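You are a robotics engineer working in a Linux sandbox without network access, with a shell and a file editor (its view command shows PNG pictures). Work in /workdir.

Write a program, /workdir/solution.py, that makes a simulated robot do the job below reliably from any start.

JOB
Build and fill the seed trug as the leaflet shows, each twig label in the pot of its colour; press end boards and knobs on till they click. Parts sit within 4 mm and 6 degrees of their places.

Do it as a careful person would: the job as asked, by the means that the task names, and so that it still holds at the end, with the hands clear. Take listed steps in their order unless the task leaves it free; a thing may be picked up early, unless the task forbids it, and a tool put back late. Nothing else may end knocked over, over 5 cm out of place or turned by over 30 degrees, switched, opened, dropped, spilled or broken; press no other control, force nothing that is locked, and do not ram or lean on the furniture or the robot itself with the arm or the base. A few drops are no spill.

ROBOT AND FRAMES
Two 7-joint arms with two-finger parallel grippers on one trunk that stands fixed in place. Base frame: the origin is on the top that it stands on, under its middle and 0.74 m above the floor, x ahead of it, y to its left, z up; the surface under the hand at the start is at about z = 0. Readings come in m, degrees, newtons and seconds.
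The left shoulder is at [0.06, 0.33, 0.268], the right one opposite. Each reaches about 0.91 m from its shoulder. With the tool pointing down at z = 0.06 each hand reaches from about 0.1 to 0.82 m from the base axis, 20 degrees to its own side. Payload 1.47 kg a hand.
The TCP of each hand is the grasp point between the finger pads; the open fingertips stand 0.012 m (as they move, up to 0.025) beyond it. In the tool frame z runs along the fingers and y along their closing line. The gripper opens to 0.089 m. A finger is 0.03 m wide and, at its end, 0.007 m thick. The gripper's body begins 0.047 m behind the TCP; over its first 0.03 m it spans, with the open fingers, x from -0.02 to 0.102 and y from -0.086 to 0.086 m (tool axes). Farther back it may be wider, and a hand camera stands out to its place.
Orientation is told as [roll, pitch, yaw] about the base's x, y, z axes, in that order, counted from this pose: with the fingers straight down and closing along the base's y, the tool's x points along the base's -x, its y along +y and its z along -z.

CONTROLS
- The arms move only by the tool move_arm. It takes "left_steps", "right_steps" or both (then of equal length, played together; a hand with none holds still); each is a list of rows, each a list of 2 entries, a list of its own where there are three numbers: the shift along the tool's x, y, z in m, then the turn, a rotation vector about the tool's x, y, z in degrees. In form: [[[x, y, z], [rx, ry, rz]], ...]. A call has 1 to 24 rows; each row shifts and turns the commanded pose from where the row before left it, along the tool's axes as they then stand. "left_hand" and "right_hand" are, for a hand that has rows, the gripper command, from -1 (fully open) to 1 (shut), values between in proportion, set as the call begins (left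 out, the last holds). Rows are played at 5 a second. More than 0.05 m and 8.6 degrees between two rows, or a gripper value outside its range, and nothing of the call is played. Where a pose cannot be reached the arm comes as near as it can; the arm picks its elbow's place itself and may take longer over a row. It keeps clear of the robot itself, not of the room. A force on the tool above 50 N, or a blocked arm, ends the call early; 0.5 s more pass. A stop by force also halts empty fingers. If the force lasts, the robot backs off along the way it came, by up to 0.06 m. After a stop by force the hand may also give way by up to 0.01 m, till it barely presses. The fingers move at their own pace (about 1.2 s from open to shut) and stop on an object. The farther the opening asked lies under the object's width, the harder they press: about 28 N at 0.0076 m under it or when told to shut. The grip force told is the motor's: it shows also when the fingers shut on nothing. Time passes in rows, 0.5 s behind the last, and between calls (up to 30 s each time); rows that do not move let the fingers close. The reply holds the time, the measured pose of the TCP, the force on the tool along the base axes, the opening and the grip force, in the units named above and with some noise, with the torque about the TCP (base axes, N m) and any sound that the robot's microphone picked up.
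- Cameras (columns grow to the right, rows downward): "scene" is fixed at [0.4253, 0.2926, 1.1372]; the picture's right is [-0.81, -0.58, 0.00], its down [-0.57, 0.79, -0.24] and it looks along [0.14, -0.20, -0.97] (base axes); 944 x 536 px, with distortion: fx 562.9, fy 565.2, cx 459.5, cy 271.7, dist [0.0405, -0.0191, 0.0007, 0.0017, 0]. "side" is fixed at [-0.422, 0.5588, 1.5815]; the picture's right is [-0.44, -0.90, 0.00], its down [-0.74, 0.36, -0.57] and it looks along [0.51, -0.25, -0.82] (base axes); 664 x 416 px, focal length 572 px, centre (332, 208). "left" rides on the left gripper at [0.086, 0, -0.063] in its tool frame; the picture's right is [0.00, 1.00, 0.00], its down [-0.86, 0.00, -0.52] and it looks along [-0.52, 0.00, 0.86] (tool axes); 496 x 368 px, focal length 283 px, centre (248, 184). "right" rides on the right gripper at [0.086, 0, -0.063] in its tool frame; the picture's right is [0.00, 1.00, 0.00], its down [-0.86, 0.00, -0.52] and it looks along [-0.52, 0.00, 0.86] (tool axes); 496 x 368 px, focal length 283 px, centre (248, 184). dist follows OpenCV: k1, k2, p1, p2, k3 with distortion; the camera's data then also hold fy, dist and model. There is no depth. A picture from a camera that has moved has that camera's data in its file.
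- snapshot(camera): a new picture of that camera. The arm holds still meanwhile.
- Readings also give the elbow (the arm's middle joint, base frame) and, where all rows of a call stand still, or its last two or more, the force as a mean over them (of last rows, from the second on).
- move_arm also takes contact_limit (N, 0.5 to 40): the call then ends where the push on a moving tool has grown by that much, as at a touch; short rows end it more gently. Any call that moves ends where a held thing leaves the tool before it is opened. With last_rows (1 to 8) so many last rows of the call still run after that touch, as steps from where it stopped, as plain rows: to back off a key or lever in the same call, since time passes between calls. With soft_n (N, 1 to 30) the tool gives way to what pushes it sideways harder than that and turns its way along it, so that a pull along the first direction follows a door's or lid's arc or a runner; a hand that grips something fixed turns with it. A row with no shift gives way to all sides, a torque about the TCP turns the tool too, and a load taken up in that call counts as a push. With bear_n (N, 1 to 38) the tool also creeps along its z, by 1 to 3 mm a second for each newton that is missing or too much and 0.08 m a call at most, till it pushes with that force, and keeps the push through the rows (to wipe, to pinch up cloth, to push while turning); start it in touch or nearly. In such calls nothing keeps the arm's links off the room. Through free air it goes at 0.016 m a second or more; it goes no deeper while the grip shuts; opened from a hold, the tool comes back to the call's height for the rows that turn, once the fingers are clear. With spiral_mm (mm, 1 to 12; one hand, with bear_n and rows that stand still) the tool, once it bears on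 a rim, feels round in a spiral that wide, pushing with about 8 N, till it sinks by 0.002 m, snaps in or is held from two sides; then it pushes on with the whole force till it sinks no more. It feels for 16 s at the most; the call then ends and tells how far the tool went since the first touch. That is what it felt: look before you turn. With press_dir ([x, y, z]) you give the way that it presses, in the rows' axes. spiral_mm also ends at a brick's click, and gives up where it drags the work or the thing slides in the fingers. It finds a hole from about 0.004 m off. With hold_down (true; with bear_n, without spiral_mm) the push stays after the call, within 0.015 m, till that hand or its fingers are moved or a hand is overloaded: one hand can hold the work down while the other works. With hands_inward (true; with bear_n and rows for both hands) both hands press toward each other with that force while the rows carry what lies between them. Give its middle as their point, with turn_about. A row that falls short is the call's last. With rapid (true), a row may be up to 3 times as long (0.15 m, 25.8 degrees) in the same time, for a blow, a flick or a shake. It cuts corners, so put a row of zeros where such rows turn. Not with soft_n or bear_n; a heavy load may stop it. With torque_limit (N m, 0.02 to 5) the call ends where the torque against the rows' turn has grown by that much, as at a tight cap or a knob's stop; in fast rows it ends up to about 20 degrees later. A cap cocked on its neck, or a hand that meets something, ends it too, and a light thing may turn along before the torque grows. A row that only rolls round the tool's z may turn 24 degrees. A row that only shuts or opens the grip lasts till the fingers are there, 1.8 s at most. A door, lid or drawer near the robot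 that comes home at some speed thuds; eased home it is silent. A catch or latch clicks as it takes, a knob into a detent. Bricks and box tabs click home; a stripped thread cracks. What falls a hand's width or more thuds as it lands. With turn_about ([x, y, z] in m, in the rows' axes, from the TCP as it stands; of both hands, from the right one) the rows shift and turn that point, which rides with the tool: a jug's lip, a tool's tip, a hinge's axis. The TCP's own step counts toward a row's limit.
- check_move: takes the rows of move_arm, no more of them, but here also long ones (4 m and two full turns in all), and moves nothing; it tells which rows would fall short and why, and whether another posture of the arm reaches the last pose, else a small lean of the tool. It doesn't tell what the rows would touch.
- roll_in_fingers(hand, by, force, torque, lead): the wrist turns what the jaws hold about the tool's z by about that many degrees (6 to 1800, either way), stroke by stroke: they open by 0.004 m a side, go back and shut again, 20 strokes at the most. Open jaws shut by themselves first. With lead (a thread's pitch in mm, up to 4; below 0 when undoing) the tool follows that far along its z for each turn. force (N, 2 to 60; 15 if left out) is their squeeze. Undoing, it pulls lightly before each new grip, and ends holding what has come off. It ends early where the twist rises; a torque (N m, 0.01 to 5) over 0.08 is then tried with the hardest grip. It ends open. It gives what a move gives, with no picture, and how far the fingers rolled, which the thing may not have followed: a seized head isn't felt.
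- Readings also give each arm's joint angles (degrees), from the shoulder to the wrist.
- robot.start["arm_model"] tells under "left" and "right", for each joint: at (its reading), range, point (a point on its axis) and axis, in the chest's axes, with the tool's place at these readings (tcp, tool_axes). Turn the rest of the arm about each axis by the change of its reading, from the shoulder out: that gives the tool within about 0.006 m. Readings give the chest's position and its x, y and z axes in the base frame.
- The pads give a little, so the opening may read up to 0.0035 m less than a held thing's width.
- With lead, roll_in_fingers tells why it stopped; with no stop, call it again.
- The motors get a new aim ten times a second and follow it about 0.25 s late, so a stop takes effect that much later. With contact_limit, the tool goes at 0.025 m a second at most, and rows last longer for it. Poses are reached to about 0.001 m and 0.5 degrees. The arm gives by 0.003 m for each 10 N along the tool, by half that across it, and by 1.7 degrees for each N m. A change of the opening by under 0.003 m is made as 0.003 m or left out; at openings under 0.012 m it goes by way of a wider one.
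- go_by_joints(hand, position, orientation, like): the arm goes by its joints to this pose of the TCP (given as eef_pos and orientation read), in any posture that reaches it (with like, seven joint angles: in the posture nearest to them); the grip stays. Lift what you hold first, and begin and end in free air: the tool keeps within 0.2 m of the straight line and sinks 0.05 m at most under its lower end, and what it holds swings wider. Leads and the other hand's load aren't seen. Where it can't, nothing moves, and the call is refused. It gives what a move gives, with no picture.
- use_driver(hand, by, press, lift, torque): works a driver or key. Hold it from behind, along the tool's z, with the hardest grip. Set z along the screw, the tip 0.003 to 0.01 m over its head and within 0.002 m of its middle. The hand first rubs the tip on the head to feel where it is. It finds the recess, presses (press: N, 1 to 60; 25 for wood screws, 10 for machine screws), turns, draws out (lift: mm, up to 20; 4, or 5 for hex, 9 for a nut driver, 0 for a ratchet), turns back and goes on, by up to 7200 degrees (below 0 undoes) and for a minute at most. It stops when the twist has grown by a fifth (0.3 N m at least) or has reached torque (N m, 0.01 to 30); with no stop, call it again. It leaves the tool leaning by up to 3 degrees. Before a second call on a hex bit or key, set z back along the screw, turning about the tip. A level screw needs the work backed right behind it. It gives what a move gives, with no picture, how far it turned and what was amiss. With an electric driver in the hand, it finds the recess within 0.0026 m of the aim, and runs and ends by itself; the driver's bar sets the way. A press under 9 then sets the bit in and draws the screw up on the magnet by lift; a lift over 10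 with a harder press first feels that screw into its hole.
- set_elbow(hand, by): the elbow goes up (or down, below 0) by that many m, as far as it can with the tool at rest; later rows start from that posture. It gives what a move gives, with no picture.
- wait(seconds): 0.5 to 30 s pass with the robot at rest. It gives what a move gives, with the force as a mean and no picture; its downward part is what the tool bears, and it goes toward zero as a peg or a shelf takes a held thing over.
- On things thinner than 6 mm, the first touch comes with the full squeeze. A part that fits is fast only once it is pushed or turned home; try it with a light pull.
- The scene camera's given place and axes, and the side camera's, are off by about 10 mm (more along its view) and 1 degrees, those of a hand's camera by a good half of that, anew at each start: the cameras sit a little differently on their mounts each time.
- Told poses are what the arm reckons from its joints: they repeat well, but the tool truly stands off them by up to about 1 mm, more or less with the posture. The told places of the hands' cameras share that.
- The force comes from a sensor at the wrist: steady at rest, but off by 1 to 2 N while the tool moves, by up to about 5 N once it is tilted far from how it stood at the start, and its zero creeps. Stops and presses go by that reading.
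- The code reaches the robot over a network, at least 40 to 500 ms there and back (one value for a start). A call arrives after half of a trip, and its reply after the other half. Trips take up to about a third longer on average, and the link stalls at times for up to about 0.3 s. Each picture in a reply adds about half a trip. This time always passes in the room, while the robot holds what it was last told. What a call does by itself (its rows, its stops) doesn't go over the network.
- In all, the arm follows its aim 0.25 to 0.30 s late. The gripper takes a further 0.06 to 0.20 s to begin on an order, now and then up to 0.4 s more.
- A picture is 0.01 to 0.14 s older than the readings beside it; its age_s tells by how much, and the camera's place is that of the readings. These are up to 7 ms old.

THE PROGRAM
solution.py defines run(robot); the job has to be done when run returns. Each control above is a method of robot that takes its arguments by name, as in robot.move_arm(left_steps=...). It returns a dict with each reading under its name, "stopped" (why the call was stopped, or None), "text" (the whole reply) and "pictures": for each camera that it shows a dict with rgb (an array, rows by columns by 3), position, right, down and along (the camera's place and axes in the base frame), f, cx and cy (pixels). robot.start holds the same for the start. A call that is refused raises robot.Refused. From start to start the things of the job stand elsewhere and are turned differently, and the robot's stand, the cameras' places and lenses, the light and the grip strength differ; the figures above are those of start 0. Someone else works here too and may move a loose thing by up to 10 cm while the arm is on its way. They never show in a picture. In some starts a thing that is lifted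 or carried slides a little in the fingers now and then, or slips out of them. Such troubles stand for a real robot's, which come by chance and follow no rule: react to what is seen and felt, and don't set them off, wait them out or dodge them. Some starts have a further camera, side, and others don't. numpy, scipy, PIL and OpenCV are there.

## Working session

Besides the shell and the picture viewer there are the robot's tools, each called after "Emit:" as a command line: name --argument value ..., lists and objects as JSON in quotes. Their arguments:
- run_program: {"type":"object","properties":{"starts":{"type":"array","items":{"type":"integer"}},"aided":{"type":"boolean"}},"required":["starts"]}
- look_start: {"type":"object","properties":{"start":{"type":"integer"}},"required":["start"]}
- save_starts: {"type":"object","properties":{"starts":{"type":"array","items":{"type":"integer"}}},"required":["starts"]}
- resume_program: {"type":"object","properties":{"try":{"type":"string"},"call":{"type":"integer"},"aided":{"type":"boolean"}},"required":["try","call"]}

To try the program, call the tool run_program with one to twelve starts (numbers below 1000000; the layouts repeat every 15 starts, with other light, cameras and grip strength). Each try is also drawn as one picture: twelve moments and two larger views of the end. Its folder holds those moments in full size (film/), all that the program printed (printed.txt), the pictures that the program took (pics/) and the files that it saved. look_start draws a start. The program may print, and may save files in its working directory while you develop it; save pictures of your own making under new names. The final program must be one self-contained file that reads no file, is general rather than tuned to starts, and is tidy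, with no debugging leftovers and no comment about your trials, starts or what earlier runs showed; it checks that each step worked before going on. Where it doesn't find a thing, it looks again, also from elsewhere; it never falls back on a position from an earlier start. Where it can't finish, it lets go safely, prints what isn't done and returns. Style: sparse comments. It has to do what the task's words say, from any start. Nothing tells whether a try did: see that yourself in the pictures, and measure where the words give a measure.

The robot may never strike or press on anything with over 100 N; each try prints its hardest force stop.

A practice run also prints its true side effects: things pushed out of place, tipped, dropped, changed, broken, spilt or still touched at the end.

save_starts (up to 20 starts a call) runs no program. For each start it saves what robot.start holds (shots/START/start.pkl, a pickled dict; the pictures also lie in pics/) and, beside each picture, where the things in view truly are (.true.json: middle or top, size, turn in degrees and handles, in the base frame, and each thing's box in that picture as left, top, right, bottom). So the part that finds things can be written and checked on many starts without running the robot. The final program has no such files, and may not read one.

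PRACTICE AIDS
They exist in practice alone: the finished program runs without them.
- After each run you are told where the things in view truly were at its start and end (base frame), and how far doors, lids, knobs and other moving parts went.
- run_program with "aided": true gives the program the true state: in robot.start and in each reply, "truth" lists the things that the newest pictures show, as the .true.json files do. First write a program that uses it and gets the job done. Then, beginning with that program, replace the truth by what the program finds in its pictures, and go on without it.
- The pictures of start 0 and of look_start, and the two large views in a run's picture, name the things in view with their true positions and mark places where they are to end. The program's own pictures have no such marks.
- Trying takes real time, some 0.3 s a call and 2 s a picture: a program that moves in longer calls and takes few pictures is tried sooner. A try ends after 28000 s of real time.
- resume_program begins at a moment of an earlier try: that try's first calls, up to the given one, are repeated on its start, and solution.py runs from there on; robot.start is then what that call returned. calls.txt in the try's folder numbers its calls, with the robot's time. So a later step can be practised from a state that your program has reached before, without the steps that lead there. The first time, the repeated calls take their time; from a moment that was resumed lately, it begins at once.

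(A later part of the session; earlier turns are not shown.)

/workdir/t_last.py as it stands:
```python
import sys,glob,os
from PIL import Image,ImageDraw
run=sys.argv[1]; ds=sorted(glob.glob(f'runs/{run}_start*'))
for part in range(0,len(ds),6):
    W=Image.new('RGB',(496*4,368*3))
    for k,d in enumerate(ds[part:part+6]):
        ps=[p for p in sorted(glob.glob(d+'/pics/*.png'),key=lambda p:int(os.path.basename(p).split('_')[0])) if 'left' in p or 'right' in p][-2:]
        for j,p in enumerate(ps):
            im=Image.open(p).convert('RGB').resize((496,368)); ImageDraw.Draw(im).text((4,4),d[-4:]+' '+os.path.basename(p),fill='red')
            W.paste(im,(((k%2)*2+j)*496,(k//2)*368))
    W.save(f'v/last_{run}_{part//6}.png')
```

Emit:
run_program --starts '[1212,1213,1214,30012,30013,30014,45003,45005,45007,45008,45010,45011]' --aided false

```text
start 1212: the program ran to its end; ended at 1446 s after 709 calls; force stops 0; side effects: none; picture: runs/053_start1212/film.png
truly, at the start (base frame, m): trug floor middle [0.478, 0.02, 0.016], turned -178.0 degrees; side slat middle [0.208, -0.049, 0.029], turned 172.0 degrees; side slat middle [0.201, -0.101, 0.029], turned 172.0 degrees; pot plate middle [0.79, -0.004, 0.012], turned 164.0 degrees; red thumb pot middle [0.822, 0.212, 0.023], turned 95.0 degrees; red twig label middle [0.226, 0.027, 0.049], turned 174.0 degrees; yellow thumb pot middle [0.385, 0.18, 0.023], turned -106.0 degrees; yellow twig label middle [0.106, 0.039, 0.049], turned 174.0 degrees; blue thumb pot middle [0.197, 0.218, 0.023], turned -119.0 degrees; blue twig label middle [0.305, 0.019, 0.049], turned 174.0 degrees; purple thumb pot middle [0.088, 0.117, 0.023], turned 16.0 degrees; purple twig label middle [0.146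, 0.035, 0.049], turned 174.0 degrees; white thumb pot middle [0.622, 0.237, 0.023], turned -128.0 degrees; white twig label middle [0.186, 0.031, 0.049], turned 174.0 degrees; green thumb pot middle [0.488, 0.244, 0.023], turned 174.0 degrees; green twig label middle [0.266, 0.023, 0.049], turned 174.0 degrees
truly, at the end (base frame, m): trug floor middle [0.479, 0.02, 0.016], turned -178.0 degrees; side slat middle [0.477, 0.09, 0.033], turned -178.0 degrees; side slat middle [0.482, -0.05, 0.033], turned -178.0 degrees; pot plate middle [0.479, 0.02, 0.035], turned -178.0 degrees; red thumb pot middle [0.547, -0.013, 0.037], turned 108.0 degrees; red twig label middle [0.548, -0.015, 0.07], turned -108.0 degrees; yellow thumb pot middle [0.482, -0.014, 0.037], turned -138.0 degrees; yellow twig label middle [0.48, -0.016, 0.07], turned 163.0 degrees; blue thumb pot middle [0.414, -0.017, 0.037], turned -43.0 degrees; blue twig label middle [0.415, -0.017, 0.07], turned 162.0 degrees; purple thumb pot middle [0.544, 0.058, 0.037], turned -5.0 degrees; purple twig label middle [0.544, 0.057, 0.07], turned 110.0 degrees; white thumb pot middle [0.478, 0.054, 0.037], turned -140.0 degrees; white twig label middle [0.477, 0.053, 0.07], turned 114.0 degrees; green thumb pot middle [0.411, 0.052, 0.037], turned 85.0 degrees; green twig label middle [0.412, 0.052, 0.07], turned 138.0 degrees
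handle: the handle is not where it was
handle: the handle is not where it was
handle: the handle is not where it was
handle: the handle is not where it was
handle: the handle is not where it was
handle: the handle is not where it was
handle: the handle is not where it was
handle: the handle is not where it was
handle: no way to take the handle
red pot: the red pot slipped out of the left hand
The trug is built and filled.

start 1213: the program ran to its end; ended at 1231 s after 676 calls; force stops 0; side effects: none; picture: runs/053_start1213/film.png
truly, at the start (base frame, m): trug floor middle [0.602, 0.011, 0.016], turned 178.0 degrees; side slat middle [0.3, -0.044, 0.029], turned -171.0 degrees; side slat middle [0.309, -0.095, 0.029], turned -171.0 degrees; pot plate middle [0.864, 0.022, 0.012], turned 169.0 degrees; red thumb pot middle [0.733, 0.185, 0.023], turned 136.0 degrees; red twig label middle [0.285, 0.038, 0.049], turned 179.0 degrees; yellow thumb pot middle [0.36, 0.104, 0.023], turned 86.0 degrees; yellow twig label middle [0.165, 0.04, 0.049], turned 179.0 degrees; blue thumb pot middle [0.433, 0.032, 0.023], turned 93.0 degrees; blue twig label middle [0.365, 0.037, 0.049], turned 179.0 degrees; purple thumb pot middle [0.392, 0.249, 0.023], turned -86.0 degrees; purple twig label middle [0.205, 0.039, 0.049], turned 179.0 degrees; white thumb pot middle [0.497, 0.216, 0.023], turned -116.0 degrees; white twig label middle [0.245, 0.038, 0.049], turned 179.0 degrees; green thumb pot middle [0.579, 0.155, 0.023], turned 88.0 degrees; green twig label middle [0.325, 0.037, 0.049], turned 179.0 degrees
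truly, at the end (base frame, m): trug floor middle [0.601, 0.011, 0.016], turned 178.0 degrees; side slat middle [0.599, -0.06, 0.033], turned 178.0 degrees; side slat middle [0.603, 0.081, 0.033], turned 178.0 degrees; pot plate middle [0.602, 0.011, 0.035], turned 179.0 degrees; red thumb pot middle [0.667, -0.025, 0.037], turned 110.0 degrees; red twig label middle [0.668, -0.026, 0.07], turned -77.0 degrees; yellow thumb pot middle [0.601, -0.023, 0.037], turned 38.0 degrees; yellow twig label middle [0.602, -0.022, 0.07], turned 121.0 degrees; blue thumb pot middle [0.535, -0.022, 0.037], turned 77.0 degrees; blue twig label middle [0.534, -0.023, 0.07], turned 146.0 degrees; purple thumb pot middle [0.669, 0.044, 0.037], turned -126.0 degrees; purple twig label middle [0.669, 0.043, 0.07], turned 81.0 degrees; white thumb pot middle [0.604, 0.044, 0.037], turned -107.0 degrees; white twig label middle [0.604, 0.045, 0.07], turned 90.0 degrees; green thumb pot middle [0.537, 0.048, 0.037], turned 35.0 degrees; green twig label middle [0.537, 0.048, 0.07], turned 83.0 degrees
The trug is built and filled.

start 1214: the program ran to its end; ended at 1324 s after 652 calls; force stops 0; side effects: none; picture: runs/053_start1214/film.png
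truly, at the start (base frame, m): trug floor middle [0.49, 0.181, 0.016], turned 116.0 degrees; side slat middle [0.209, -0.042, 0.029], turned -177.0 degrees; side slat middle [0.212, -0.094, 0.029], turned -177.0 degrees; pot plate middle [0.745, -0.015, 0.012], turned 179.0 degrees; red thumb pot middle [0.712, 0.322, 0.023], turned -111.0 degrees; red twig label middle [0.194, 0.053, 0.049], turned 178.0 degrees; yellow thumb pot middle [0.282, 0.176, 0.023], turned -175.0 degrees; yellow twig label middle [0.074, 0.057, 0.049], turned 178.0 degrees; blue thumb pot middle [0.416, -0.016, 0.023], turned 85.0 degrees; blue twig label middle [0.274, 0.049, 0.049], turned 178.0 degrees; purple thumb pot middle [0.156, 0.186, 0.023], turned -20.0 degrees; purple twig label middle [0.114, 0.056, 0.049], turned 178.0 degrees; white thumb pot middle [0.897, -0.065, 0.023], turned 27.0 degrees; white twig label middle [0.154, 0.054, 0.049], turned 178.0 degrees; green thumb pot middle [0.829, 0.177, 0.023], turned -24.0 degrees; green twig label middle [0.234, 0.051, 0.049], turned 178.0 degrees
truly, at the end (base frame, m): trug floor middle [0.49, 0.181, 0.016], turned 116.0 degrees; side slat middle [0.427, 0.15, 0.033], turned 116.0 degrees; side slat middle [0.553, 0.212, 0.033], turned -64.0 degrees; pot plate middle [0.49, 0.181, 0.035], turned -64.0 degrees; red thumb pot middle [0.487, 0.105, 0.037], turned -69.0 degrees; red twig label middle [0.487, 0.105, 0.07], turned 102.0 degrees; yellow thumb pot middle [0.459, 0.166, 0.037], turned 169.0 degrees; yellow twig label middle [0.457, 0.164, 0.07], turned 169.0 degrees; blue thumb pot middle [0.429, 0.225, 0.037], turned 148.0 degrees; blue twig label middle [0.429, 0.225, 0.07], turned -136.0 degrees; purple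 thumb pot middle [0.551, 0.137, 0.037], turned -109.0 degrees; purple twig label middle [0.551, 0.136, 0.07], turned -135.0 degrees; white thumb pot middle [0.521, 0.196, 0.037], turned 50.0 degrees; white twig label middle [0.521, 0.196, 0.07], turned 90.0 degrees; green thumb pot middle [0.493, 0.254, 0.037], turned 73.0 degrees; green twig label middle [0.49, 0.254, 0.07], turned 157.0 degrees
pot plate: the pot plate slipped out of the right hand
yellow label: the yellow label is no longer over its place
purple label: the purple label is no longer over its place
knob: the knob is no longer over its place
The trug is built and filled.

start 30012: the program ran to its end; ended at 1379 s after 708 calls; force stops 0; side effects: none; picture: runs/053_start30012/film.png
truly, at the start (base frame, m): trug floor middle [0.478, 0.02, 0.016], turned -178.0 degrees; side slat middle [0.208, -0.049, 0.029], turned 172.0 degrees; side slat middle [0.201, -0.101, 0.029], turned 172.0 degrees; pot plate middle [0.79, -0.004, 0.012], turned 164.0 degrees; red thumb pot middle [0.822, 0.212, 0.023], turned 95.0 degrees; red twig label middle [0.226, 0.027, 0.049], turned 174.0 degrees; yellow thumb pot middle [0.385, 0.18, 0.023], turned -106.0 degrees; yellow twig label middle [0.106, 0.039, 0.049], turned 174.0 degrees; blue thumb pot middle [0.197, 0.218, 0.023], turned -119.0 degrees; blue twig label middle [0.305, 0.019, 0.049], turned 174.0 degrees; purple thumb pot middle [0.088, 0.117, 0.023], turned 16.0 degrees; purple twig label middle [0.146, 0.035, 0.049], turned 174.0 degrees; white thumb pot middle [0.622, 0.237, 0.023], turned -128.0 degrees; white twig label middle [0.186, 0.031, 0.049], turned 174.0 degrees; green thumb pot middle [0.488, 0.244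, 0.023], turned 174.0 degrees; green twig label middle [0.266, 0.023, 0.049], turned 174.0 degrees
truly, at the end (base frame, m): trug floor middle [0.479, 0.018, 0.016], turned -178.0 degrees; side slat middle [0.477, 0.088, 0.033], turned -178.0 degrees; side slat middle [0.482, -0.052, 0.033], turned -178.0 degrees; pot plate middle [0.479, 0.018, 0.035], turned -178.0 degrees; red thumb pot middle [0.547, -0.014, 0.037], turned 76.0 degrees; red twig label middle [0.547, -0.015, 0.07], turned -123.0 degrees; yellow thumb pot middle [0.48, -0.017, 0.037], turned -84.0 degrees; yellow twig label middle [0.48, -0.018, 0.07], turned 173.0 degrees; blue thumb pot middle [0.414, -0.02, 0.037], turned -64.0 degrees; blue twig label middle [0.414, -0.02, 0.07], turned 177.0 degrees; purple thumb pot middle [0.543, 0.054, 0.037], turned -72.0 degrees; purple twig label middle [0.542, 0.053, 0.07], turned 109.0 degrees; white thumb pot middle [0.478, 0.053, 0.037], turned -119.0 degrees; white twig label middle [0.477, 0.053, 0.07], turned 114.0 degrees; green thumb pot middle [0.411, 0.051, 0.037], turned 81.0 degrees; green twig label middle [0.41, 0.051, 0.07], turned 115.0 degrees
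handle: the handle is not where it was
handle: the handle is not where it was
handle: the handle is not where it was
handle: the handle is not where it was
handle: the handle is not where it was
handle: the handle is not where it was
handle: the handle is not where it was
knob: the knob is not where it was
The trug is built and filled.

start 30013: the program ran to its end; ended at 1390 s after 688 calls; force stops 0; side effects: none; picture: runs/053_start30013/film.png
truly, at the start (base frame, m): trug floor middle [0.602, 0.011, 0.016], turned 178.0 degrees; side slat middle [0.3, -0.044, 0.029], turned -171.0 degrees; side slat middle [0.309, -0.095, 0.029], turned -171.0 degrees; pot plate middle [0.864, 0.022, 0.012], turned 169.0 degrees; red thumb pot middle [0.733, 0.185, 0.023], turned 136.0 degrees; red twig label middle [0.285, 0.038, 0.049], turned 179.0 degrees; yellow thumb pot middle [0.36, 0.104, 0.023], turned 86.0 degrees; yellow twig label middle [0.165, 0.04, 0.049], turned 179.0 degrees; blue thumb pot middle [0.433, 0.032, 0.023], turned 93.0 degrees; blue twig label middle [0.365, 0.037, 0.049], turned 179.0 degrees; purple thumb pot middle [0.392, 0.249, 0.023], turned -86.0 degrees; purple twig label middle [0.205, 0.039, 0.049], turned 179.0 degrees; white thumb pot middle [0.497, 0.216, 0.023], turned -116.0 degrees; white twig label middle [0.245, 0.038, 0.049], turned 179.0 degrees; green thumb pot middle [0.579, 0.155, 0.023], turned 88.0 degrees; green twig label middle [0.325, 0.037, 0.049], turned 179.0 degrees
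truly, at the end (base frame, m): trug floor middle [0.601, 0.011, 0.016], turned 179.0 degrees; side slat middle [0.6, -0.059, 0.033], turned 179.0 degrees; side slat middle [0.603, 0.08, 0.033], turned 178.0 degrees; pot plate middle [0.602, 0.01, 0.035], turned 179.0 degrees; red thumb pot middle [0.666, -0.025, 0.037], turned 113.0 degrees; red twig label middle [0.666, -0.024, 0.07], turned -94.0 degrees; yellow thumb pot middle [0.601, -0.024, 0.037], turned 37.0 degrees; yellow twig label middle [0.601, -0.025, 0.07], turned 120.0 degrees; blue thumb pot middle [0.535, -0.024, 0.037], turned 77.0 degrees; blue twig label middle [0.534, -0.024, 0.07], turned 114.0 degrees; purple thumb pot middle [0.669, 0.043, 0.037], turned -105.0 degrees; purple twig label middle [0.668, 0.041, 0.07], turned -160.0 degrees; white thumb pot middle [0.603, 0.045, 0.037], turned -108.0 degrees; white twig label middle [0.601, 0.044, 0.07], turned 108.0 degrees; green thumb pot middle [0.536, 0.046, 0.037], turned 100.0 degrees; green twig label middle [0.536, 0.047, 0.07], turned 134.0 degrees
green pot: the green pot slipped out of the left hand
The trug is built and filled.

start 30014: the program ran to its end; ended at 1406 s after 714 calls; force stops 0; side effects: none; picture: runs/053_start30014/film.png
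truly, at the start (base frame, m): trug floor middle [0.49, 0.181, 0.016], turned 116.0 degrees; side slat middle [0.209, -0.042, 0.029], turned -177.0 degrees; side slat middle [0.212, -0.094, 0.029], turned -177.0 degrees; pot plate middle [0.745, -0.015, 0.012], turned 179.0 degrees; red thumb pot middle [0.712, 0.322, 0.023], turned -111.0 degrees; red twig label middle [0.194, 0.053, 0.049], turned 178.0 degrees; yellow thumb pot middle [0.282, 0.176, 0.023], turned -175.0 degrees; yellow twig label middle [0.074, 0.057, 0.049], turned 178.0 degrees; blue thumb pot middle [0.416, -0.016, 0.023], turned 85.0 degrees; blue twig label middle [0.274, 0.049, 0.049], turned 178.0 degrees; purple thumb pot middle [0.156, 0.186, 0.023], turned -20.0 degrees; purple twig label middle [0.114, 0.056, 0.049], turned 178.0 degrees; white thumb pot middle [0.897, -0.065, 0.023], turned 27.0 degrees; white twig label middle [0.154, 0.054, 0.049], turned 178.0 degrees; green thumb pot middle [0.829, 0.177, 0.023], turned -24.0 degrees; green twig label middle [0.234, 0.051, 0.049], turned 178.0 degrees
truly, at the end (base frame, m): trug floor middle [0.49, 0.181, 0.016], turned 116.0 degrees; side slat middle [0.428, 0.15, 0.033], turned 116.0 degrees; side slat middle [0.553, 0.212, 0.033], turned -64.0 degrees; pot plate middle [0.491, 0.182, 0.035], turned -63.0 degrees; red thumb pot middle [0.489, 0.107, 0.037], turned -121.0 degrees; red twig label middle [0.488, 0.107, 0.07], turned 89.0 degrees; yellow thumb pot middle [0.458, 0.166, 0.037], turned 166.0 degrees; yellow twig label middle [0.458, 0.167, 0.07], turned 138.0 degrees; blue thumb pot middle [0.43, 0.225, 0.037], turned 159.0 degrees; blue twig label middle [0.431, 0.226, 0.07], turned -104.0 degrees; purple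 thumb pot middle [0.553, 0.139, 0.037], turned 73.0 degrees; purple twig label middle [0.554, 0.138, 0.07], turned -121.0 degrees; white thumb pot middle [0.522, 0.197, 0.037], turned 51.0 degrees; white twig label middle [0.521, 0.198, 0.07], turned -117.0 degrees; green thumb pot middle [0.492, 0.256, 0.037], turned 67.0 degrees; green twig label middle [0.493, 0.257, 0.07], turned 161.0 degrees
purple pot: the purple pot slipped out of the right hand
purple pot: the purple pot slipped out of the right hand
The trug is built and filled.

start 45003: the program ran to its end; ended at 1299 s after 699 calls; force stops 0; side effects: none; picture: runs/053_start45003/film.png
truly, at the start (base frame, m): trug floor middle [0.456, 0.104, 0.016], turned -88.0 degrees; side slat middle [0.192, -0.037, 0.029], turned 179.0 degrees; side slat middle [0.191, -0.089, 0.029], turned 179.0 degrees; pot plate middle [0.737, 0.013, 0.012], turned -165.0 degrees; red thumb pot middle [0.867, 0.168, 0.023], turned -97.0 degrees; red twig label middle [0.196, 0.066, 0.049], turned -179.0 degrees; yellow thumb pot middle [0.236, 0.156, 0.023], turned 157.0 degrees; yellow twig label middle [0.076, 0.064, 0.049], turned -179.0 degrees; blue thumb pot middle [0.13, -0.196, 0.023], turned 86.0 degrees; blue twig label middle [0.276, 0.067, 0.049], turned -179.0 degrees; purple thumb pot middle [0.221, 0.276, 0.023], turned 23.0 degrees; purple twig label middle [0.116, 0.065, 0.049], turned -179.0 degrees; white thumb pot middle [0.737, 0.19, 0.023], turned -103.0 degrees; white twig label middle [0.156, 0.066, 0.049], turned -179.0 degrees; green thumb pot middle [0.602, 0.192, 0.023], turned -141.0 degrees; green twig label middle [0.236, 0.067, 0.049], turned -179.0 degrees
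truly, at the end (base frame, m): trug floor middle [0.455, 0.104, 0.016], turned -87.0 degrees; side slat middle [0.526, 0.107, 0.033], turned -87.0 degrees; side slat middle [0.386, 0.1, 0.033], turned -88.0 degrees; pot plate middle [0.456, 0.104, 0.035], turned -87.0 degrees; red thumb pot middle [0.488, 0.171, 0.037], turned -29.0 degrees; red twig label middle [0.488, 0.171, 0.07], turned 148.0 degrees; yellow thumb pot middle [0.49, 0.104, 0.037], turned 50.0 degrees; yellow twig label middle [0.49, 0.105, 0.07], turned -163.0 degrees; blue thumb pot middle [0.494, 0.04, 0.037], turned 137.0 degrees; blue twig label middle [0.493, 0.04, 0.07], turned 120.0 degrees; purple thumb pot middle [0.417, 0.168, 0.037], turned -17.0 degrees; purple twig label middle [0.417, 0.167, 0.07], turned 103.0 degrees; white thumb pot middle [0.42, 0.103, 0.037], turned -61.0 degrees; white twig label middle [0.419, 0.103, 0.07], turned 113.0 degrees; green thumb pot middle [0.425, 0.037, 0.037], turned 166.0 degrees; green twig label middle [0.424, 0.037, 0.07], turned 152.0 degrees
yellow pot: the yellow pot slipped out of the right hand
yellow pot: the yellow pot does not sit right
The trug is built and filled.

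start 45005: the program ran to its end; ended at 1298 s after 670 calls; force stops 0; side effects: none; picture: runs/053_start45005/film.png
truly, at the start (base frame, m): trug floor middle [0.425, -0.017, 0.016], turned -3.0 degrees; side slat middle [0.713, 0.062, 0.029], turned -9.0 degrees; side slat middle [0.721, 0.114, 0.029], turned -9.0 degrees; pot plate middle [0.164, 0.023, 0.012], turned 6.0 degrees; red thumb pot middle [0.011, -0.114, 0.023], turned -25.0 degrees; red twig label middle [0.701, -0.043, 0.049], turned 5.0 degrees; yellow thumb pot middle [0.431, -0.192, 0.023], turned -23.0 degrees; yellow twig label middle [0.821, -0.032, 0.049], turned 5.0 degrees; blue thumb pot middle [0.536, -0.23, 0.023], turned -35.0 degrees; blue twig label middle [0.621, -0.051, 0.049], turned 5.0 degrees; purple thumb pot middle [0.779, -0.255, 0.023], turned 0.0 degrees; purple twig label middle [0.781, -0.036, 0.049], turned 5.0 degrees; white thumb pot middle [0.213, -0.169, 0.023], turned -144.0 degrees; white twig label middle [0.741, -0.04, 0.049], turned 5.0 degrees; green thumb pot middle [0.181, -0.304, 0.023], turned 55.0 degrees; green twig label middle [0.661, -0.047, 0.049], turned 5.0 degrees
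truly, at the end (base frame, m): trug floor middle [0.425, -0.017, 0.016], turned -3.0 degrees; side slat middle [0.422, -0.088, 0.033], turned -3.0 degrees; side slat middle [0.429, 0.053, 0.033], turned -3.0 degrees; pot plate middle [0.425, -0.018, 0.035], turned -3.0 degrees; red thumb pot middle [0.361, 0.021, 0.037], turned -9.0 degrees; red twig label middle [0.362, 0.023, 0.07], turned 11.0 degrees; yellow thumb pot middle [0.427, 0.018, 0.037], turned -24.0 degrees; yellow twig label middle [0.426, 0.017, 0.07], turned 16.0 degrees; blue thumb pot middle [0.494, 0.015, 0.037], turned -20.0 degrees; blue twig label middle [0.494, 0.014, 0.07], turned 71.0 degrees; purple thumb pot middle [0.356, -0.05, 0.037], turned 142.0 degrees; purple twig label middle [0.356, -0.05, 0.07], turned 138.0 degrees; white thumb pot middle [0.423, -0.052, 0.037], turned -166.0 degrees; white twig label middle [0.423, -0.052, 0.07], turned 6.0 degrees; green thumb pot middle [0.49, -0.056, 0.037], turned -165.0 degrees; green twig label middle [0.488, -0.056, 0.07], turned 49.0 degrees
blue pot: the blue pot slipped out of the right hand
handle: the handle is not where it was
knob: the knob is no longer over its place
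The trug is built and filled.

start 45007: the program ran to its end; ended at 1375 s after 613 calls; force stops 0; side effects: none; picture: runs/053_start45007/film.png
truly, at the start (base frame, m): trug floor middle [0.444, 0.221, 0.016], turned -27.0 degrees; side slat middle [0.205, -0.049, 0.029], turned 180.0 degrees; side slat middle [0.205, -0.101, 0.029], turned 180.0 degrees; pot plate middle [0.778, -0.007, 0.012], turned -160.0 degrees; red thumb pot middle [0.851, 0.159, 0.023], turned 21.0 degrees; red twig label middle [0.27, 0.007, 0.049], turned -179.0 degrees; yellow thumb pot middle [0.236, 0.104, 0.023], turned 37.0 degrees; yellow twig label middle [0.15, 0.006, 0.049], turned -179.0 degrees; blue thumb pot middle [0.139, 0.245, 0.023], turned -52.0 degrees; blue twig label middle [0.35, 0.008, 0.049], turned -179.0 degrees; purple thumb pot middle [0.102, 0.128, 0.023], turned 84.0 degrees; purple twig label middle [0.19, 0.006, 0.049], turned -179.0 degrees; white thumb pot middle [0.559, -0.001, 0.023], turned -87.0 degrees; white twig label middle [0.23, 0.007, 0.049], turned -179.0 degrees; green thumb pot middle [0.663, 0.292, 0.023], turned -68.0 degrees; green twig label middle [0.31, 0.007, 0.049], turned -179.0 degrees
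truly, at the end (base frame, m): trug floor middle [0.444, 0.222, 0.016], turned -27.0 degrees; side slat middle [0.412, 0.159, 0.033], turned 153.0 degrees; side slat middle [0.476, 0.284, 0.033], turned -27.0 degrees; pot plate middle [0.444, 0.221, 0.035], turned 153.0 degrees; red thumb pot middle [0.4, 0.282, 0.037], turned 133.0 degrees; red twig label middle [0.4, 0.282, 0.07], turned -112.0 degrees; yellow thumb pot middle [0.46, 0.252, 0.037], turned 48.0 degrees; yellow twig label middle [0.459, 0.252, 0.07], turned -87.0 degrees; blue thumb pot middle [0.518, 0.222, 0.037], turned 176.0 degrees; blue twig label middle [0.517, 0.222, 0.07], turned -111.0 degrees; purple thumb pot middle [0.369, 0.22, 0.037], turned 70.0 degrees; purple twig label middle [0.37, 0.222, 0.07], turned -99.0 degrees; white thumb pot middle [0.425, 0.189, 0.037], turned -96.0 degrees; white twig label middle [0.425, 0.188, 0.07], turned -115.0 degrees; green thumb pot middle [0.486, 0.16, 0.037], turned -120.0 degrees; green twig label middle [0.485, 0.16, 0.07], turned -175.0 degrees
white pot: the white pot is not where it was
handle: the handle is not where it was
The trug is built and filled.

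start 45008: the program ran to its end; ended at 1287 s after 658 calls; force stops 0; side effects: none; picture: runs/053_start45008/film.png
truly, at the start (base frame, m): trug floor middle [0.59, 0.025, 0.016], turned 180.0 degrees; side slat middle [0.254, -0.045, 0.029], turned -172.0 degrees; side slat middle [0.261, -0.096, 0.029], turned -172.0 degrees; pot plate middle [0.857, -0.007, 0.012], turned 153.0 degrees; red thumb pot middle [0.865, 0.176, 0.023], turned 108.0 degrees; red twig label middle [0.295, 0.034, 0.049], turned 178.0 degrees; yellow thumb pot middle [0.372, 0.204, 0.023], turned -154.0 degrees; yellow twig label middle [0.175, 0.038, 0.049], turned 178.0 degrees; blue thumb pot middle [0.31, 0.124, 0.023], turned -96.0 degrees; blue twig label middle [0.375, 0.032, 0.049], turned 178.0 degrees; purple thumb pot middle [0.282, -0.217, 0.023], turned 77.0 degrees; purple twig label middle [0.215, 0.037, 0.049], turned 178.0 degrees; white thumb pot middle [0.41, 0.119, 0.023], turned -133.0 degrees; white twig label middle [0.255, 0.036, 0.049], turned 178.0 degrees; green thumb pot middle [0.555, 0.167, 0.023], turned -87.0 degrees; green twig label middle [0.335, 0.033, 0.049], turned 178.0 degrees
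truly, at the end (base frame, m): trug floor middle [0.59, 0.025, 0.016], turned 180.0 degrees; side slat middle [0.59, 0.095, 0.033], turned 0.0 degrees; side slat middle [0.589, -0.045, 0.033], turned 180.0 degrees; pot plate middle [0.589, 0.025, 0.035], turned 180.0 degrees; red thumb pot middle [0.655, -0.01, 0.037], turned 87.0 degrees; red twig label middle [0.655, -0.009, 0.07], turned -106.0 degrees; yellow thumb pot middle [0.589, -0.01, 0.037], turned 175.0 degrees; yellow twig label middle [0.588, -0.011, 0.07], turned 124.0 degrees; blue thumb pot middle [0.522, -0.011, 0.037], turned -53.0 degrees; blue twig label middle [0.521, -0.012, 0.07], turned 127.0 degrees; purple thumb pot middle [0.655, 0.06, 0.037], turned 83.0 degrees; purple twig label middle [0.654, 0.06, 0.07], turned 95.0 degrees; white thumb pot middle [0.589, 0.059, 0.037], turned -160.0 degrees; white twig label middle [0.588, 0.058, 0.07], turned 108.0 degrees; green thumb pot middle [0.523, 0.061, 0.037], turned -121.0 degrees; green twig label middle [0.523, 0.061, 0.07], turned -172.0 degrees
The trug is built and filled.

start 45010: the program ran to its end; ended at 1339 s after 652 calls; force stops 0; side effects: none; picture: runs/053_start45010/film.png
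truly, at the start (base frame, m): trug floor middle [0.486, 0.111, 0.016], turned -74.0 degrees; side slat middle [0.185, -0.118, 0.029], turned -178.0 degrees; side slat middle [0.187, -0.17, 0.029], turned -178.0 degrees; pot plate middle [0.802, -0.015, 0.012], turned 170.0 degrees; red thumb pot middle [0.87, 0.284, 0.023], turned -122.0 degrees; red twig label middle [0.224, -0.023, 0.049], turned 174.0 degrees; yellow thumb pot middle [0.233, 0.292, 0.023], turned -61.0 degrees; yellow twig label middle [0.104, -0.012, 0.049], turned 174.0 degrees; blue thumb pot middle [0.331, 0.064, 0.023], turned 1.0 degrees; blue twig label middle [0.303, -0.031, 0.049], turned 174.0 degrees; purple thumb pot middle [0.239, 0.094, 0.023], turned -123.0 degrees; purple twig label middle [0.144, -0.016, 0.049], turned 174.0 degrees; white thumb pot middle [0.668, 0.186, 0.023], turned 145.0 degrees; white twig label middle [0.184, -0.02, 0.049], turned 174.0 degrees; green thumb pot middle [0.69, 0.314, 0.023], turned 147.0 degrees; green twig label middle [0.264, -0.027, 0.049], turned 174.0 degrees
truly, at the end (base frame, m): trug floor middle [0.485, 0.111, 0.016], turned -74.0 degrees; side slat middle [0.553, 0.13, 0.033], turned -74.0 degrees; side slat middle [0.418, 0.092, 0.033], turned -74.0 degrees; pot plate middle [0.486, 0.112, 0.035], turned 106.0 degrees; red thumb pot middle [0.502, 0.185, 0.037], turned -55.0 degrees; red twig label middle [0.5, 0.185, 0.07], turned -147.0 degrees; yellow thumb pot middle [0.519, 0.122, 0.037], turned -176.0 degrees; yellow twig label middle [0.52, 0.122, 0.07], turned 167.0 degrees; blue thumb pot middle [0.538, 0.058, 0.037], turned -17.0 degrees; blue twig label middle [0.537, 0.059, 0.07], turned -164.0 degrees; purple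 thumb pot middle [0.434, 0.164, 0.037], turned -18.0 degrees; purple twig label middle [0.434, 0.164, 0.07], turned -165.0 degrees; white thumb pot middle [0.451, 0.103, 0.037], turned 134.0 degrees; white twig label middle [0.45, 0.103, 0.07], turned -119.0 degrees; green thumb pot middle [0.471, 0.038, 0.037], turned 82.0 degrees; green twig label middle [0.47, 0.038, 0.07], turned -137.0 degrees
The trug is built and filled.

start 45011: the program ran to its end; ended at 1339 s after 664 calls; force stops 0; side effects: none; picture: runs/053_start45011/film.png
truly, at the start (base frame, m): trug floor middle [0.434, -0.115, 0.016], turned -106.0 degrees; side slat middle [0.673, 0.095, 0.029], turned -17.0 degrees; side slat middle [0.688, 0.145, 0.029], turned -17.0 degrees; pot plate middle [0.194, 0.025, 0.012], turned 4.0 degrees; red thumb pot middle [0.093, -0.209, 0.023], turned 171.0 degrees; red twig label middle [0.692, -0.031, 0.049], turned 11.0 degrees; yellow thumb pot middle [0.709, -0.267, 0.023], turned 166.0 degrees; yellow twig label middle [0.809, -0.007, 0.049], turned 12.0 degrees; blue thumb pot middle [0.635, -0.197, 0.023], turned -87.0 degrees; blue twig label middle [0.613, -0.046, 0.049], turned 11.0 degrees; purple thumb pot middle [0.715, -0.163, 0.023], turned -77.0 degrees; purple twig label middle [0.77, -0.015, 0.049], turned 12.0 degrees; white thumb pot middle [0.082, -0.104, 0.023], turned 125.0 degrees; white twig label middle [0.731, -0.023, 0.049], turned 12.0 degrees; green thumb pot middle [0.258, -0.181, 0.023], turned 33.0 degrees; green twig label middle [0.653, -0.039, 0.049], turned 12.0 degrees
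truly, at the end (base frame, m): trug floor middle [0.433, -0.116, 0.016], turned -106.0 degrees; side slat middle [0.366, -0.097, 0.033], turned -106.0 degrees; side slat middle [0.501, -0.136, 0.033], turned -106.0 degrees; pot plate middle [0.434, -0.116, 0.035], turned 74.0 degrees; red thumb pot middle [0.488, -0.061, 0.037], turned -73.0 degrees; red twig label middle [0.488, -0.06, 0.07], turned -79.0 degrees; yellow thumb pot middle [0.467, -0.126, 0.037], turned 168.0 degrees; yellow twig label middle [0.466, -0.127, 0.07], turned 42.0 degrees; blue thumb pot middle [0.45, -0.19, 0.037], turned 170.0 degrees; blue twig label middle [0.45, -0.189, 0.07], turned 45.0 degrees; purple thumb pot middle [0.418, -0.043, 0.037], turned 14.0 degrees; purple twig label middle [0.418, -0.043, 0.07], turned 10.0 degrees; white thumb pot middle [0.4, -0.106, 0.037], turned -170.0 degrees; white twig label middle [0.399, -0.106, 0.07], turned 14.0 degrees; green thumb pot middle [0.382, -0.171, 0.037], turned -75.0 degrees; green twig label middle [0.382, -0.172, 0.07], turned -91.0 degrees
green pot: the green pot slipped out of the left hand
handle: the handle is not where it was
The trug is built and filled.
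```

```bash
cd /workdir
python3 t_last.py 053; ls runs/053_start30012/pics | grep png | sort -n | head -70 | tr '\n' ' '; sed -n 28,125p runs/053_start30012/calls.txt | awk '{printf "%s:%s:%s ",$1,$2,substr($4,1,4)}'
```

```text
000_left.png 000_right.png 000_scene.png 000_side.png 009_scene.png 013_right.png 017_left.png 022_left.png 025_left.png 030_right.png 033_right.png 040_right.png 043_right.png 045_left.png 052_scene.png 058_right.png 061_right.png 064_right.png 067_right.png 071_right.png 072_right.png 075_right.png 079_right.png 081_right.png 087_right.png 090_right.png 095_right.png 100_right.png 102_right.png 106_right.png 108_right.png 114_right.png 119_left.png 120_right.png 122_left.png 123_right.png 125_left.png 126_right.png 134_left.png 135_right.png 139_right.png 142_right.png 146_right.png 151_left.png 152_right.png 154_left.png 155_right.png 163_left.png 164_right.png 168_right.png 170_right.png 175_right.png 184_left.png 185_right.png 188_left.png 189_right.png 198_left.png 199_right.png 206_left.png 208_left.png 213_left.png 223_right.png 224_left.png 226_right.png 227_left.png 232_right.png 233_left.png 238_left.png 240_left.png 244_left.png 28:66.3:go_b 29:70.5:go_b 30:70.6:snap 31:82.7:go_b 32:82.9:snap 33:86.4:go_b 34:86.6:snap 35:100.3:go_b 36:102.9:go_b 37:105.3:go_b 38:106.7:go_b 39:106.9:snap 40:111.7:move 41:113.7:go_b 42:115.3:go_b 43:117.6:go_b 44:117.7:snap 45:121.5:move 46:121.7:snap 47:123.8:move 48:126.6:go_b 49:126.8:snap 50:129.8:move 51:129.9:snap 52:132.1:move 53:135.2:move 54:136.2:go_b 55:136.3:snap 56:138.2:snap 57:141.3:move 58:141.4:snap 59:143.6:move 60:149.5:go_b 61:149.7:snap 62:155.5:go_b 63:155.6:snap 64:156.9:go_b 65:158.6:move 66:160.3:go_b 67:161.4:go_b 68:161.5:snap 69:163.4:go_b 70:167.0:go_b 71:167.1:snap 72:176.4:go_b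 73:177.5:go_b 74:177.7:snap 75:185.8:move 76:188.1:go_b 77:189.8:go_b 78:190.0:snap 79:193.0:move 80:193.1:snap 81:196.1:move 82:198.9:go_b 83:199.1:snap 84:202.0:move 85:202.2:snap 86:205.4:move 87:206.9:move 88:208.2:move 89:210.7:move 90:210.8:snap 91:213.8:go_b 92:215.1:go_b 93:218.2:go_b 94:218.3:snap 95:218.6:snap 96:222.1:move 97:222.3:snap 98:222.5:snap 99:224.7:move 100:224.8:snap 101:225.1:snap 102:227.1:move 103:229.6:move 104:231.9:move 105:233.6:move 106:234.6:move 107:237.1:move 108:237.3:snap 109:237.5:snap 110:239.4:move 111:242.1:go_b 112:243.1:go_b 113:243.3:snap 114:247.7:move 115:247.9:snap 116:253.4:move 117:254.8:move 118:258.1:move 119:258.3:snap 120:260.1:go_b 121:262.5:go_b 122:267.4:go_b 123:267.5:snap 124:267.7:snap 125:272.9:move 
```

View /workdir/v/last_053_0.png

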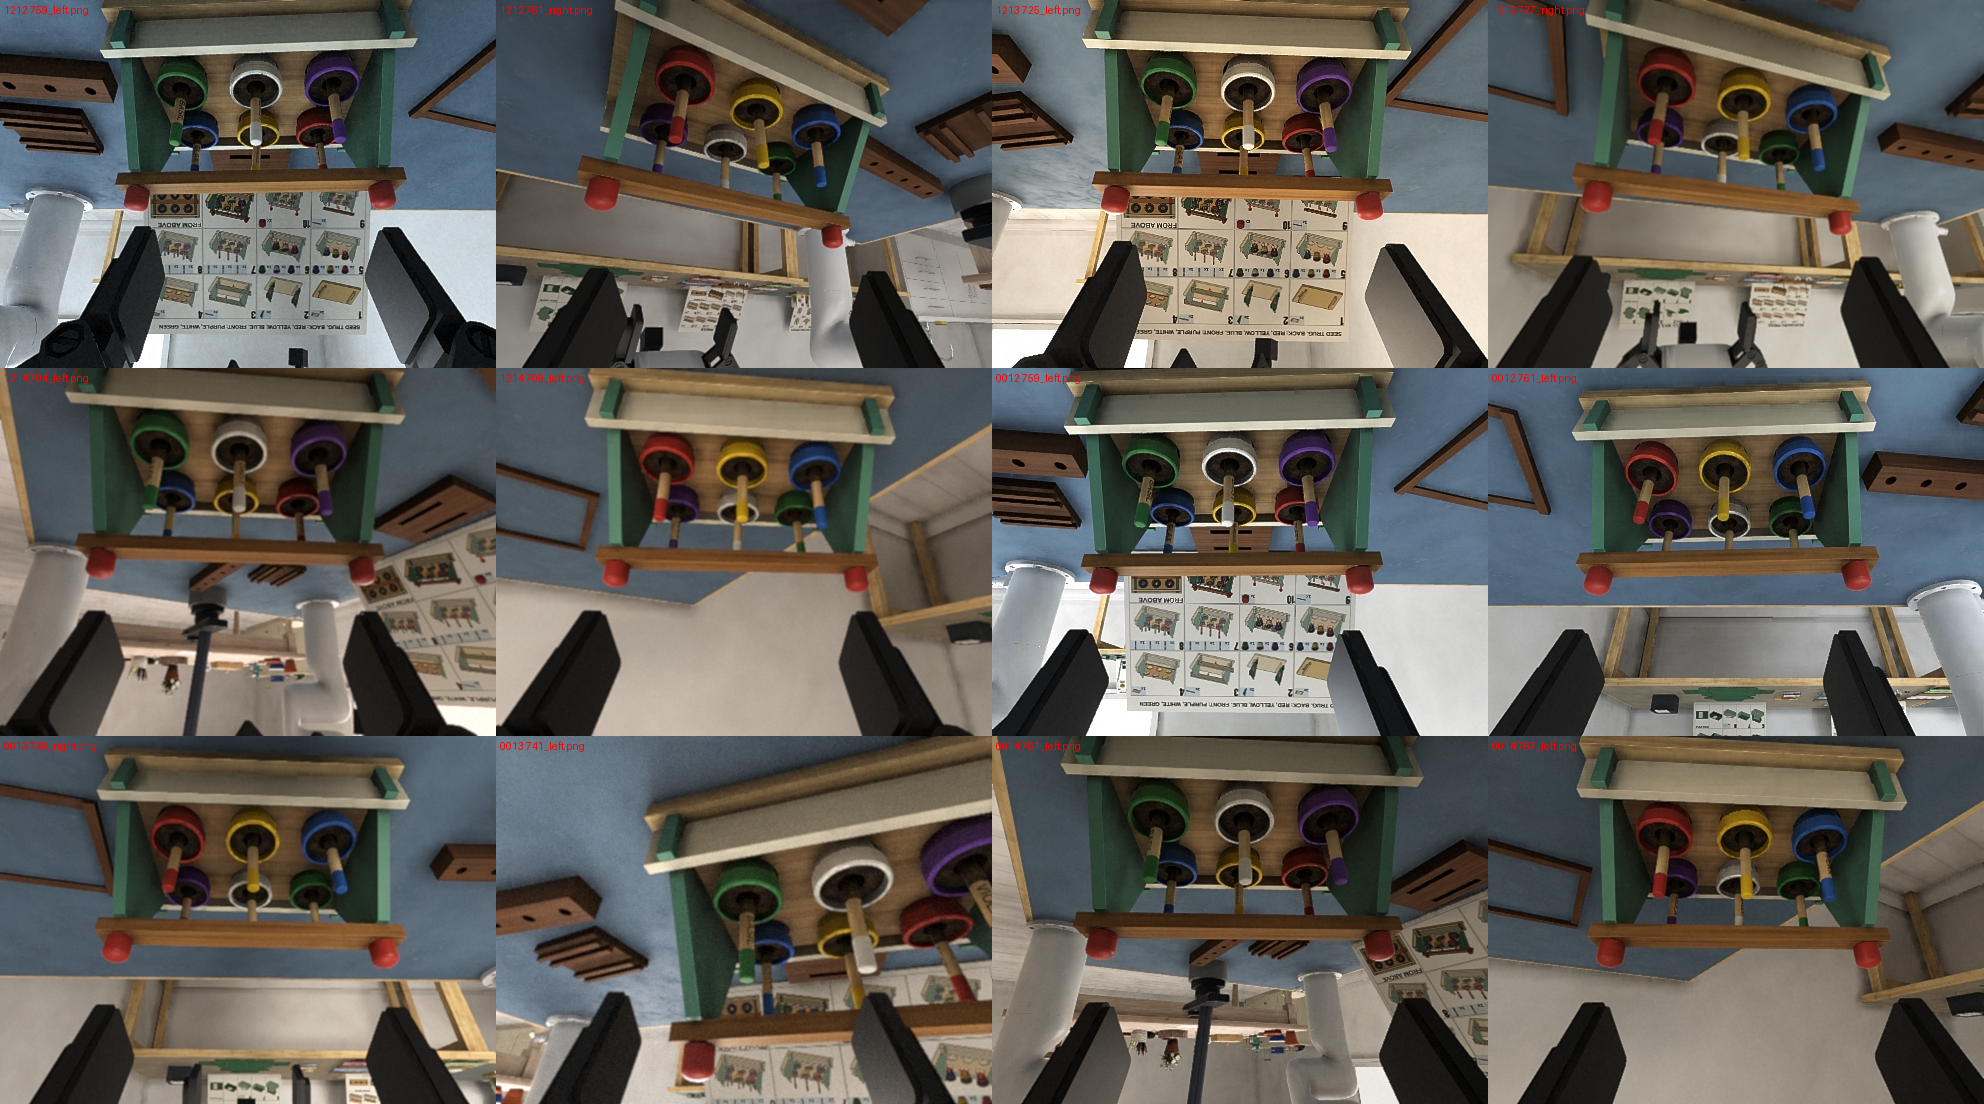

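View /workdir/v/last_053_1.png

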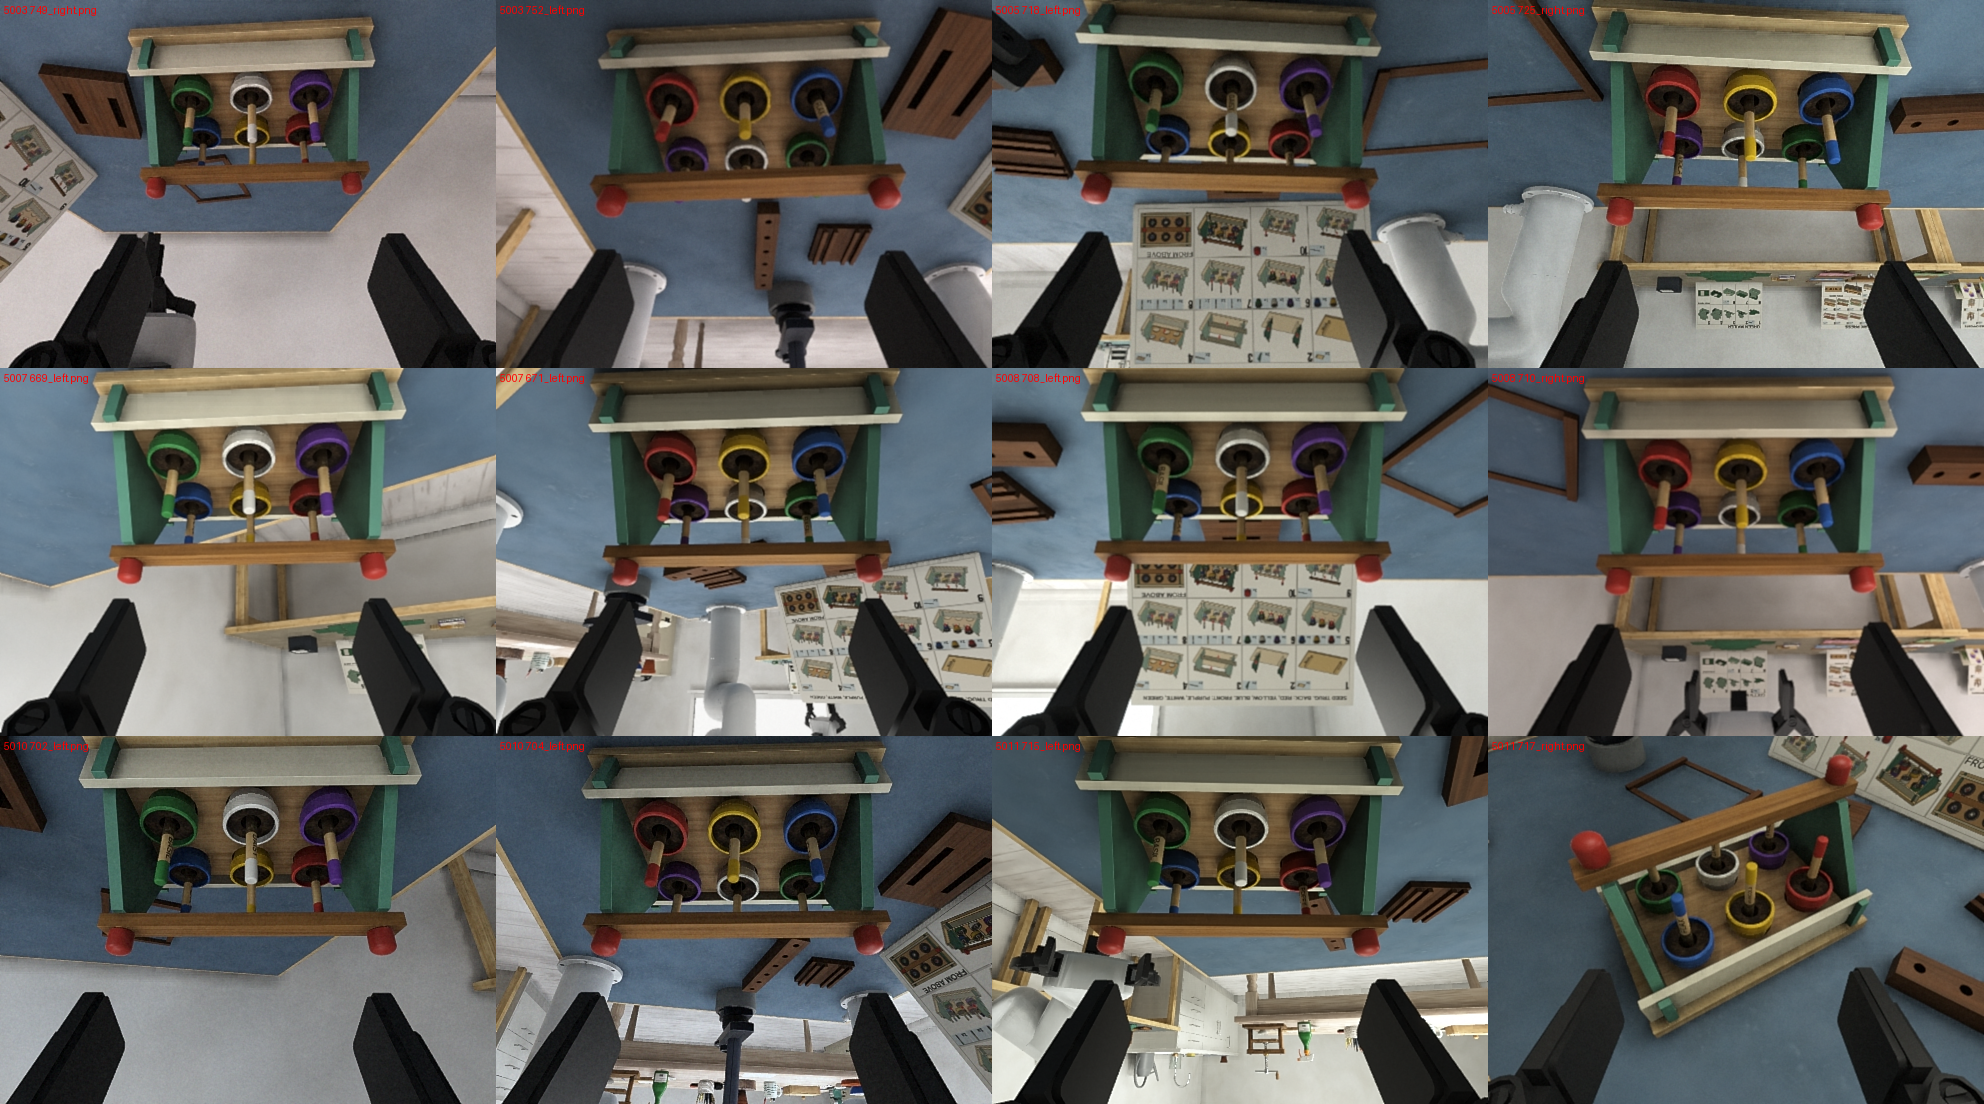

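```bash
cd /workdir && grep -n "def by_its_ends" -A48 src/40_sight.py; python3 - <<'E'
from PIL import Image,ImageDraw
ns=[58,61,64,67,71,72,75,79,81]
W=Image.new('RGB',(496*3,368*3))
for k,n in enumerate(ns):
    im=Image.open(f'runs/053_start30012/pics/{n:03d}_right.png').convert('RGB'); ImageDraw.Draw(im).text((4,4),str(n),fill='red'); W.paste(im,((k%3)*496,(k//3)*368))
W.save('v/a.png')
E
cat t_ends.py | head -40
```

```text
250:def by_its_ends(views, thing, things):
251-    """The handle's sides look alike wherever it lies along them: its pose, slid to where its colour begins and ends."""
252-    if thing.shape is not HANDLE:
253-        return thing.pose
254-    xs, slides = np.arange(-250, 251), np.arange(-110, 111)
255-    out, scores = abs(xs - slides[:, None]), np.zeros(len(slides))
256-    for view, (y, z) in itertools.product(views, ((0, 12), (0, 0), (11, 6), (-11, 6))):
257-        points = apply(thing.pose, np.c_[xs, 0 * xs + y, 0 * xs + z] * MM)
258-        facing = ramp(unit(view.eye - points) @ thing.pose[:3, :3] @ unit(np.array([0, y, z - 6])), 0.2, 0.5)
259-        hiding = solids(things, thing).grown(2 * MM) + view.body.grown(12 * MM)
260-        weights = facing * (view.frames(points) & ~hiding.hide(view.eye, points))
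261-        weights *= ramp(np.linalg.norm(points - view.eye, axis=1), 0.6, 0.25)
262-        pixels = view.project(points)
263-        own = (weights > 0) & (abs(xs) < 122) & (view.read(view.surfaces[thing.shape.heart_surface], pixels) > 128)
264-        if own.sum() > 30:
265-            colours = view.read(view.logs, pixels)
266-            r, g, b = (colours - np.median(colours[own], 0)).T
267-            likeness = (2 * ramp(np.hypot(r - g, b - g), 0.3, 0.15) - 1.3) * ramp(r, -1.1, -0.7)
268-            expected = np.select([(abs(out - 105) < 4) & (y == 0), out < 122, out < 135], [-0.5, 1, -0.5])
269-            scores += expected @ (weights * likeness)
270-    best = slides[(scores - 0.02 * abs(slides)).argmax()]
271-    gain = scores[slides == best].max() - scores[abs(slides) < 3].max()
272-    return thing.pose @ shift(best * MM) if gain > min(abs(best) / 3, 8) else thing.pose
273-
274-
275-def by_its_pitch(views, thing, things):
276-    """The holder looks much alike when it is whole pitches off: its pose, slid to the pitch that is borne out best."""
277-    def evidence(pitches):
278-        thing.move(believed @ shift(PITCH * pitches))
279-        share, count = support(views, thing.with_load(), things)
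280-        thing.move(believed)
281-        return (share - 0.5) * count + 10 * (pitches == 0)
282-
283-    believed = thing.pose
284-    return believed @ shift(PITCH * max(range(-3, 4), key=evidence)) if thing.shape is HOLDER else believed
285-
286-
287-def best_pose(masks, shape, turned, shifts, spread):
288-    """The pose, near one of the turned poses after one of the shifts, at which the outline shows best, and how well."""
289-    if not len(turned) or not len(shifts):
290-        return None, 0.0
291-
292-    def scores(some, samples):
293-        return outline_scores(masks, shape, some, samples)
294-
295-    def best(some, samples, keep):
296-        return some[np.argsort(-scores(some, samples))[:keep]]
297-
298-    def moved(poses, by):
"""by_its_ends on recorded views: false slides, and recovery of put-on slides"""
from lab import *
import re
part=int(sys.argv[1]); out=[]
names=[os.path.basename(d) for d in sorted(glob.glob('runs/03[5-9]_start*')+glob.glob('runs/042_start*'))]
for name in names[part::2]:
    try: r=Run(name); L=open(r.dir+'/log.txt').read().split('\n')
    except Exception as e: continue
    if 'handle' in open(r.dir+'/printed.txt').read().replace('andle x',''): continue
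    c0=next((int(l.split()[0]) for l in L if 'plan_for handle' in l),None)
    c1=next((int(l.split()[0]) for l in L if 'FITS handle' in l),None)
    if not c0 or not c1: continue
    held=[int(l.split()[0]) for l in L if 'HELD handle' in l]
    nxt=lambda c:r.calls[r.calls.index(c)+1]
    # true resting pose: as believed just before it is taken
    rest=[c for c in r.calls if c0<c<held[0]]
    P=next(t[1] for t in r.snaps[rest[-1]][1]['things'] if t[0]=='handle')
    first=[next((t[1] for t in r.snaps[c][1]['things'] if t[0]=='handle'),None) for c in r.calls if 30<c<c0]
    moved=any(p is None or abs(untwist(inverse(P)@p)[[1]]).max()>.006 or apart(p,P)>.045 for p in first)
    groups=[('far',[c]) for c in r.calls if 40<c<=c0 and not moved]+[('near',[c]) for c in rest]+[('held',[c-1,c] if c-1 in r.calls else [c]) for c in held]
    for kind,cs in groups:
        V=[r.view(c) for c in cs]; b=r.bench; t=b.all_of(HANDLE)[0]
        if kind!='held': t.move(P)
        else:
            h=next(h for h in b.hands if h.held is t); h.grip=r.snaps[nxt(cs[-1])][1]['held'].get(h.name,(0,h.grip))[1]; t.move(h.pose@h.grip)
        if support(V,[t],b.things)[1]<12: continue
        true=t.pose; res=[]
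        for d in (0,-12,12,-32,32,-70,70):
            t.move(true@shift(d*MM)); res.append(round(untwist(inverse(true)@by_its_ends(V,t,b.things))[0]*1e3))
        out.append((kind+str(len(cs)),name,cs[-1],res))
pickle.dump(out,open(f'/tmp/ends{part}.pkl','wb'))
```

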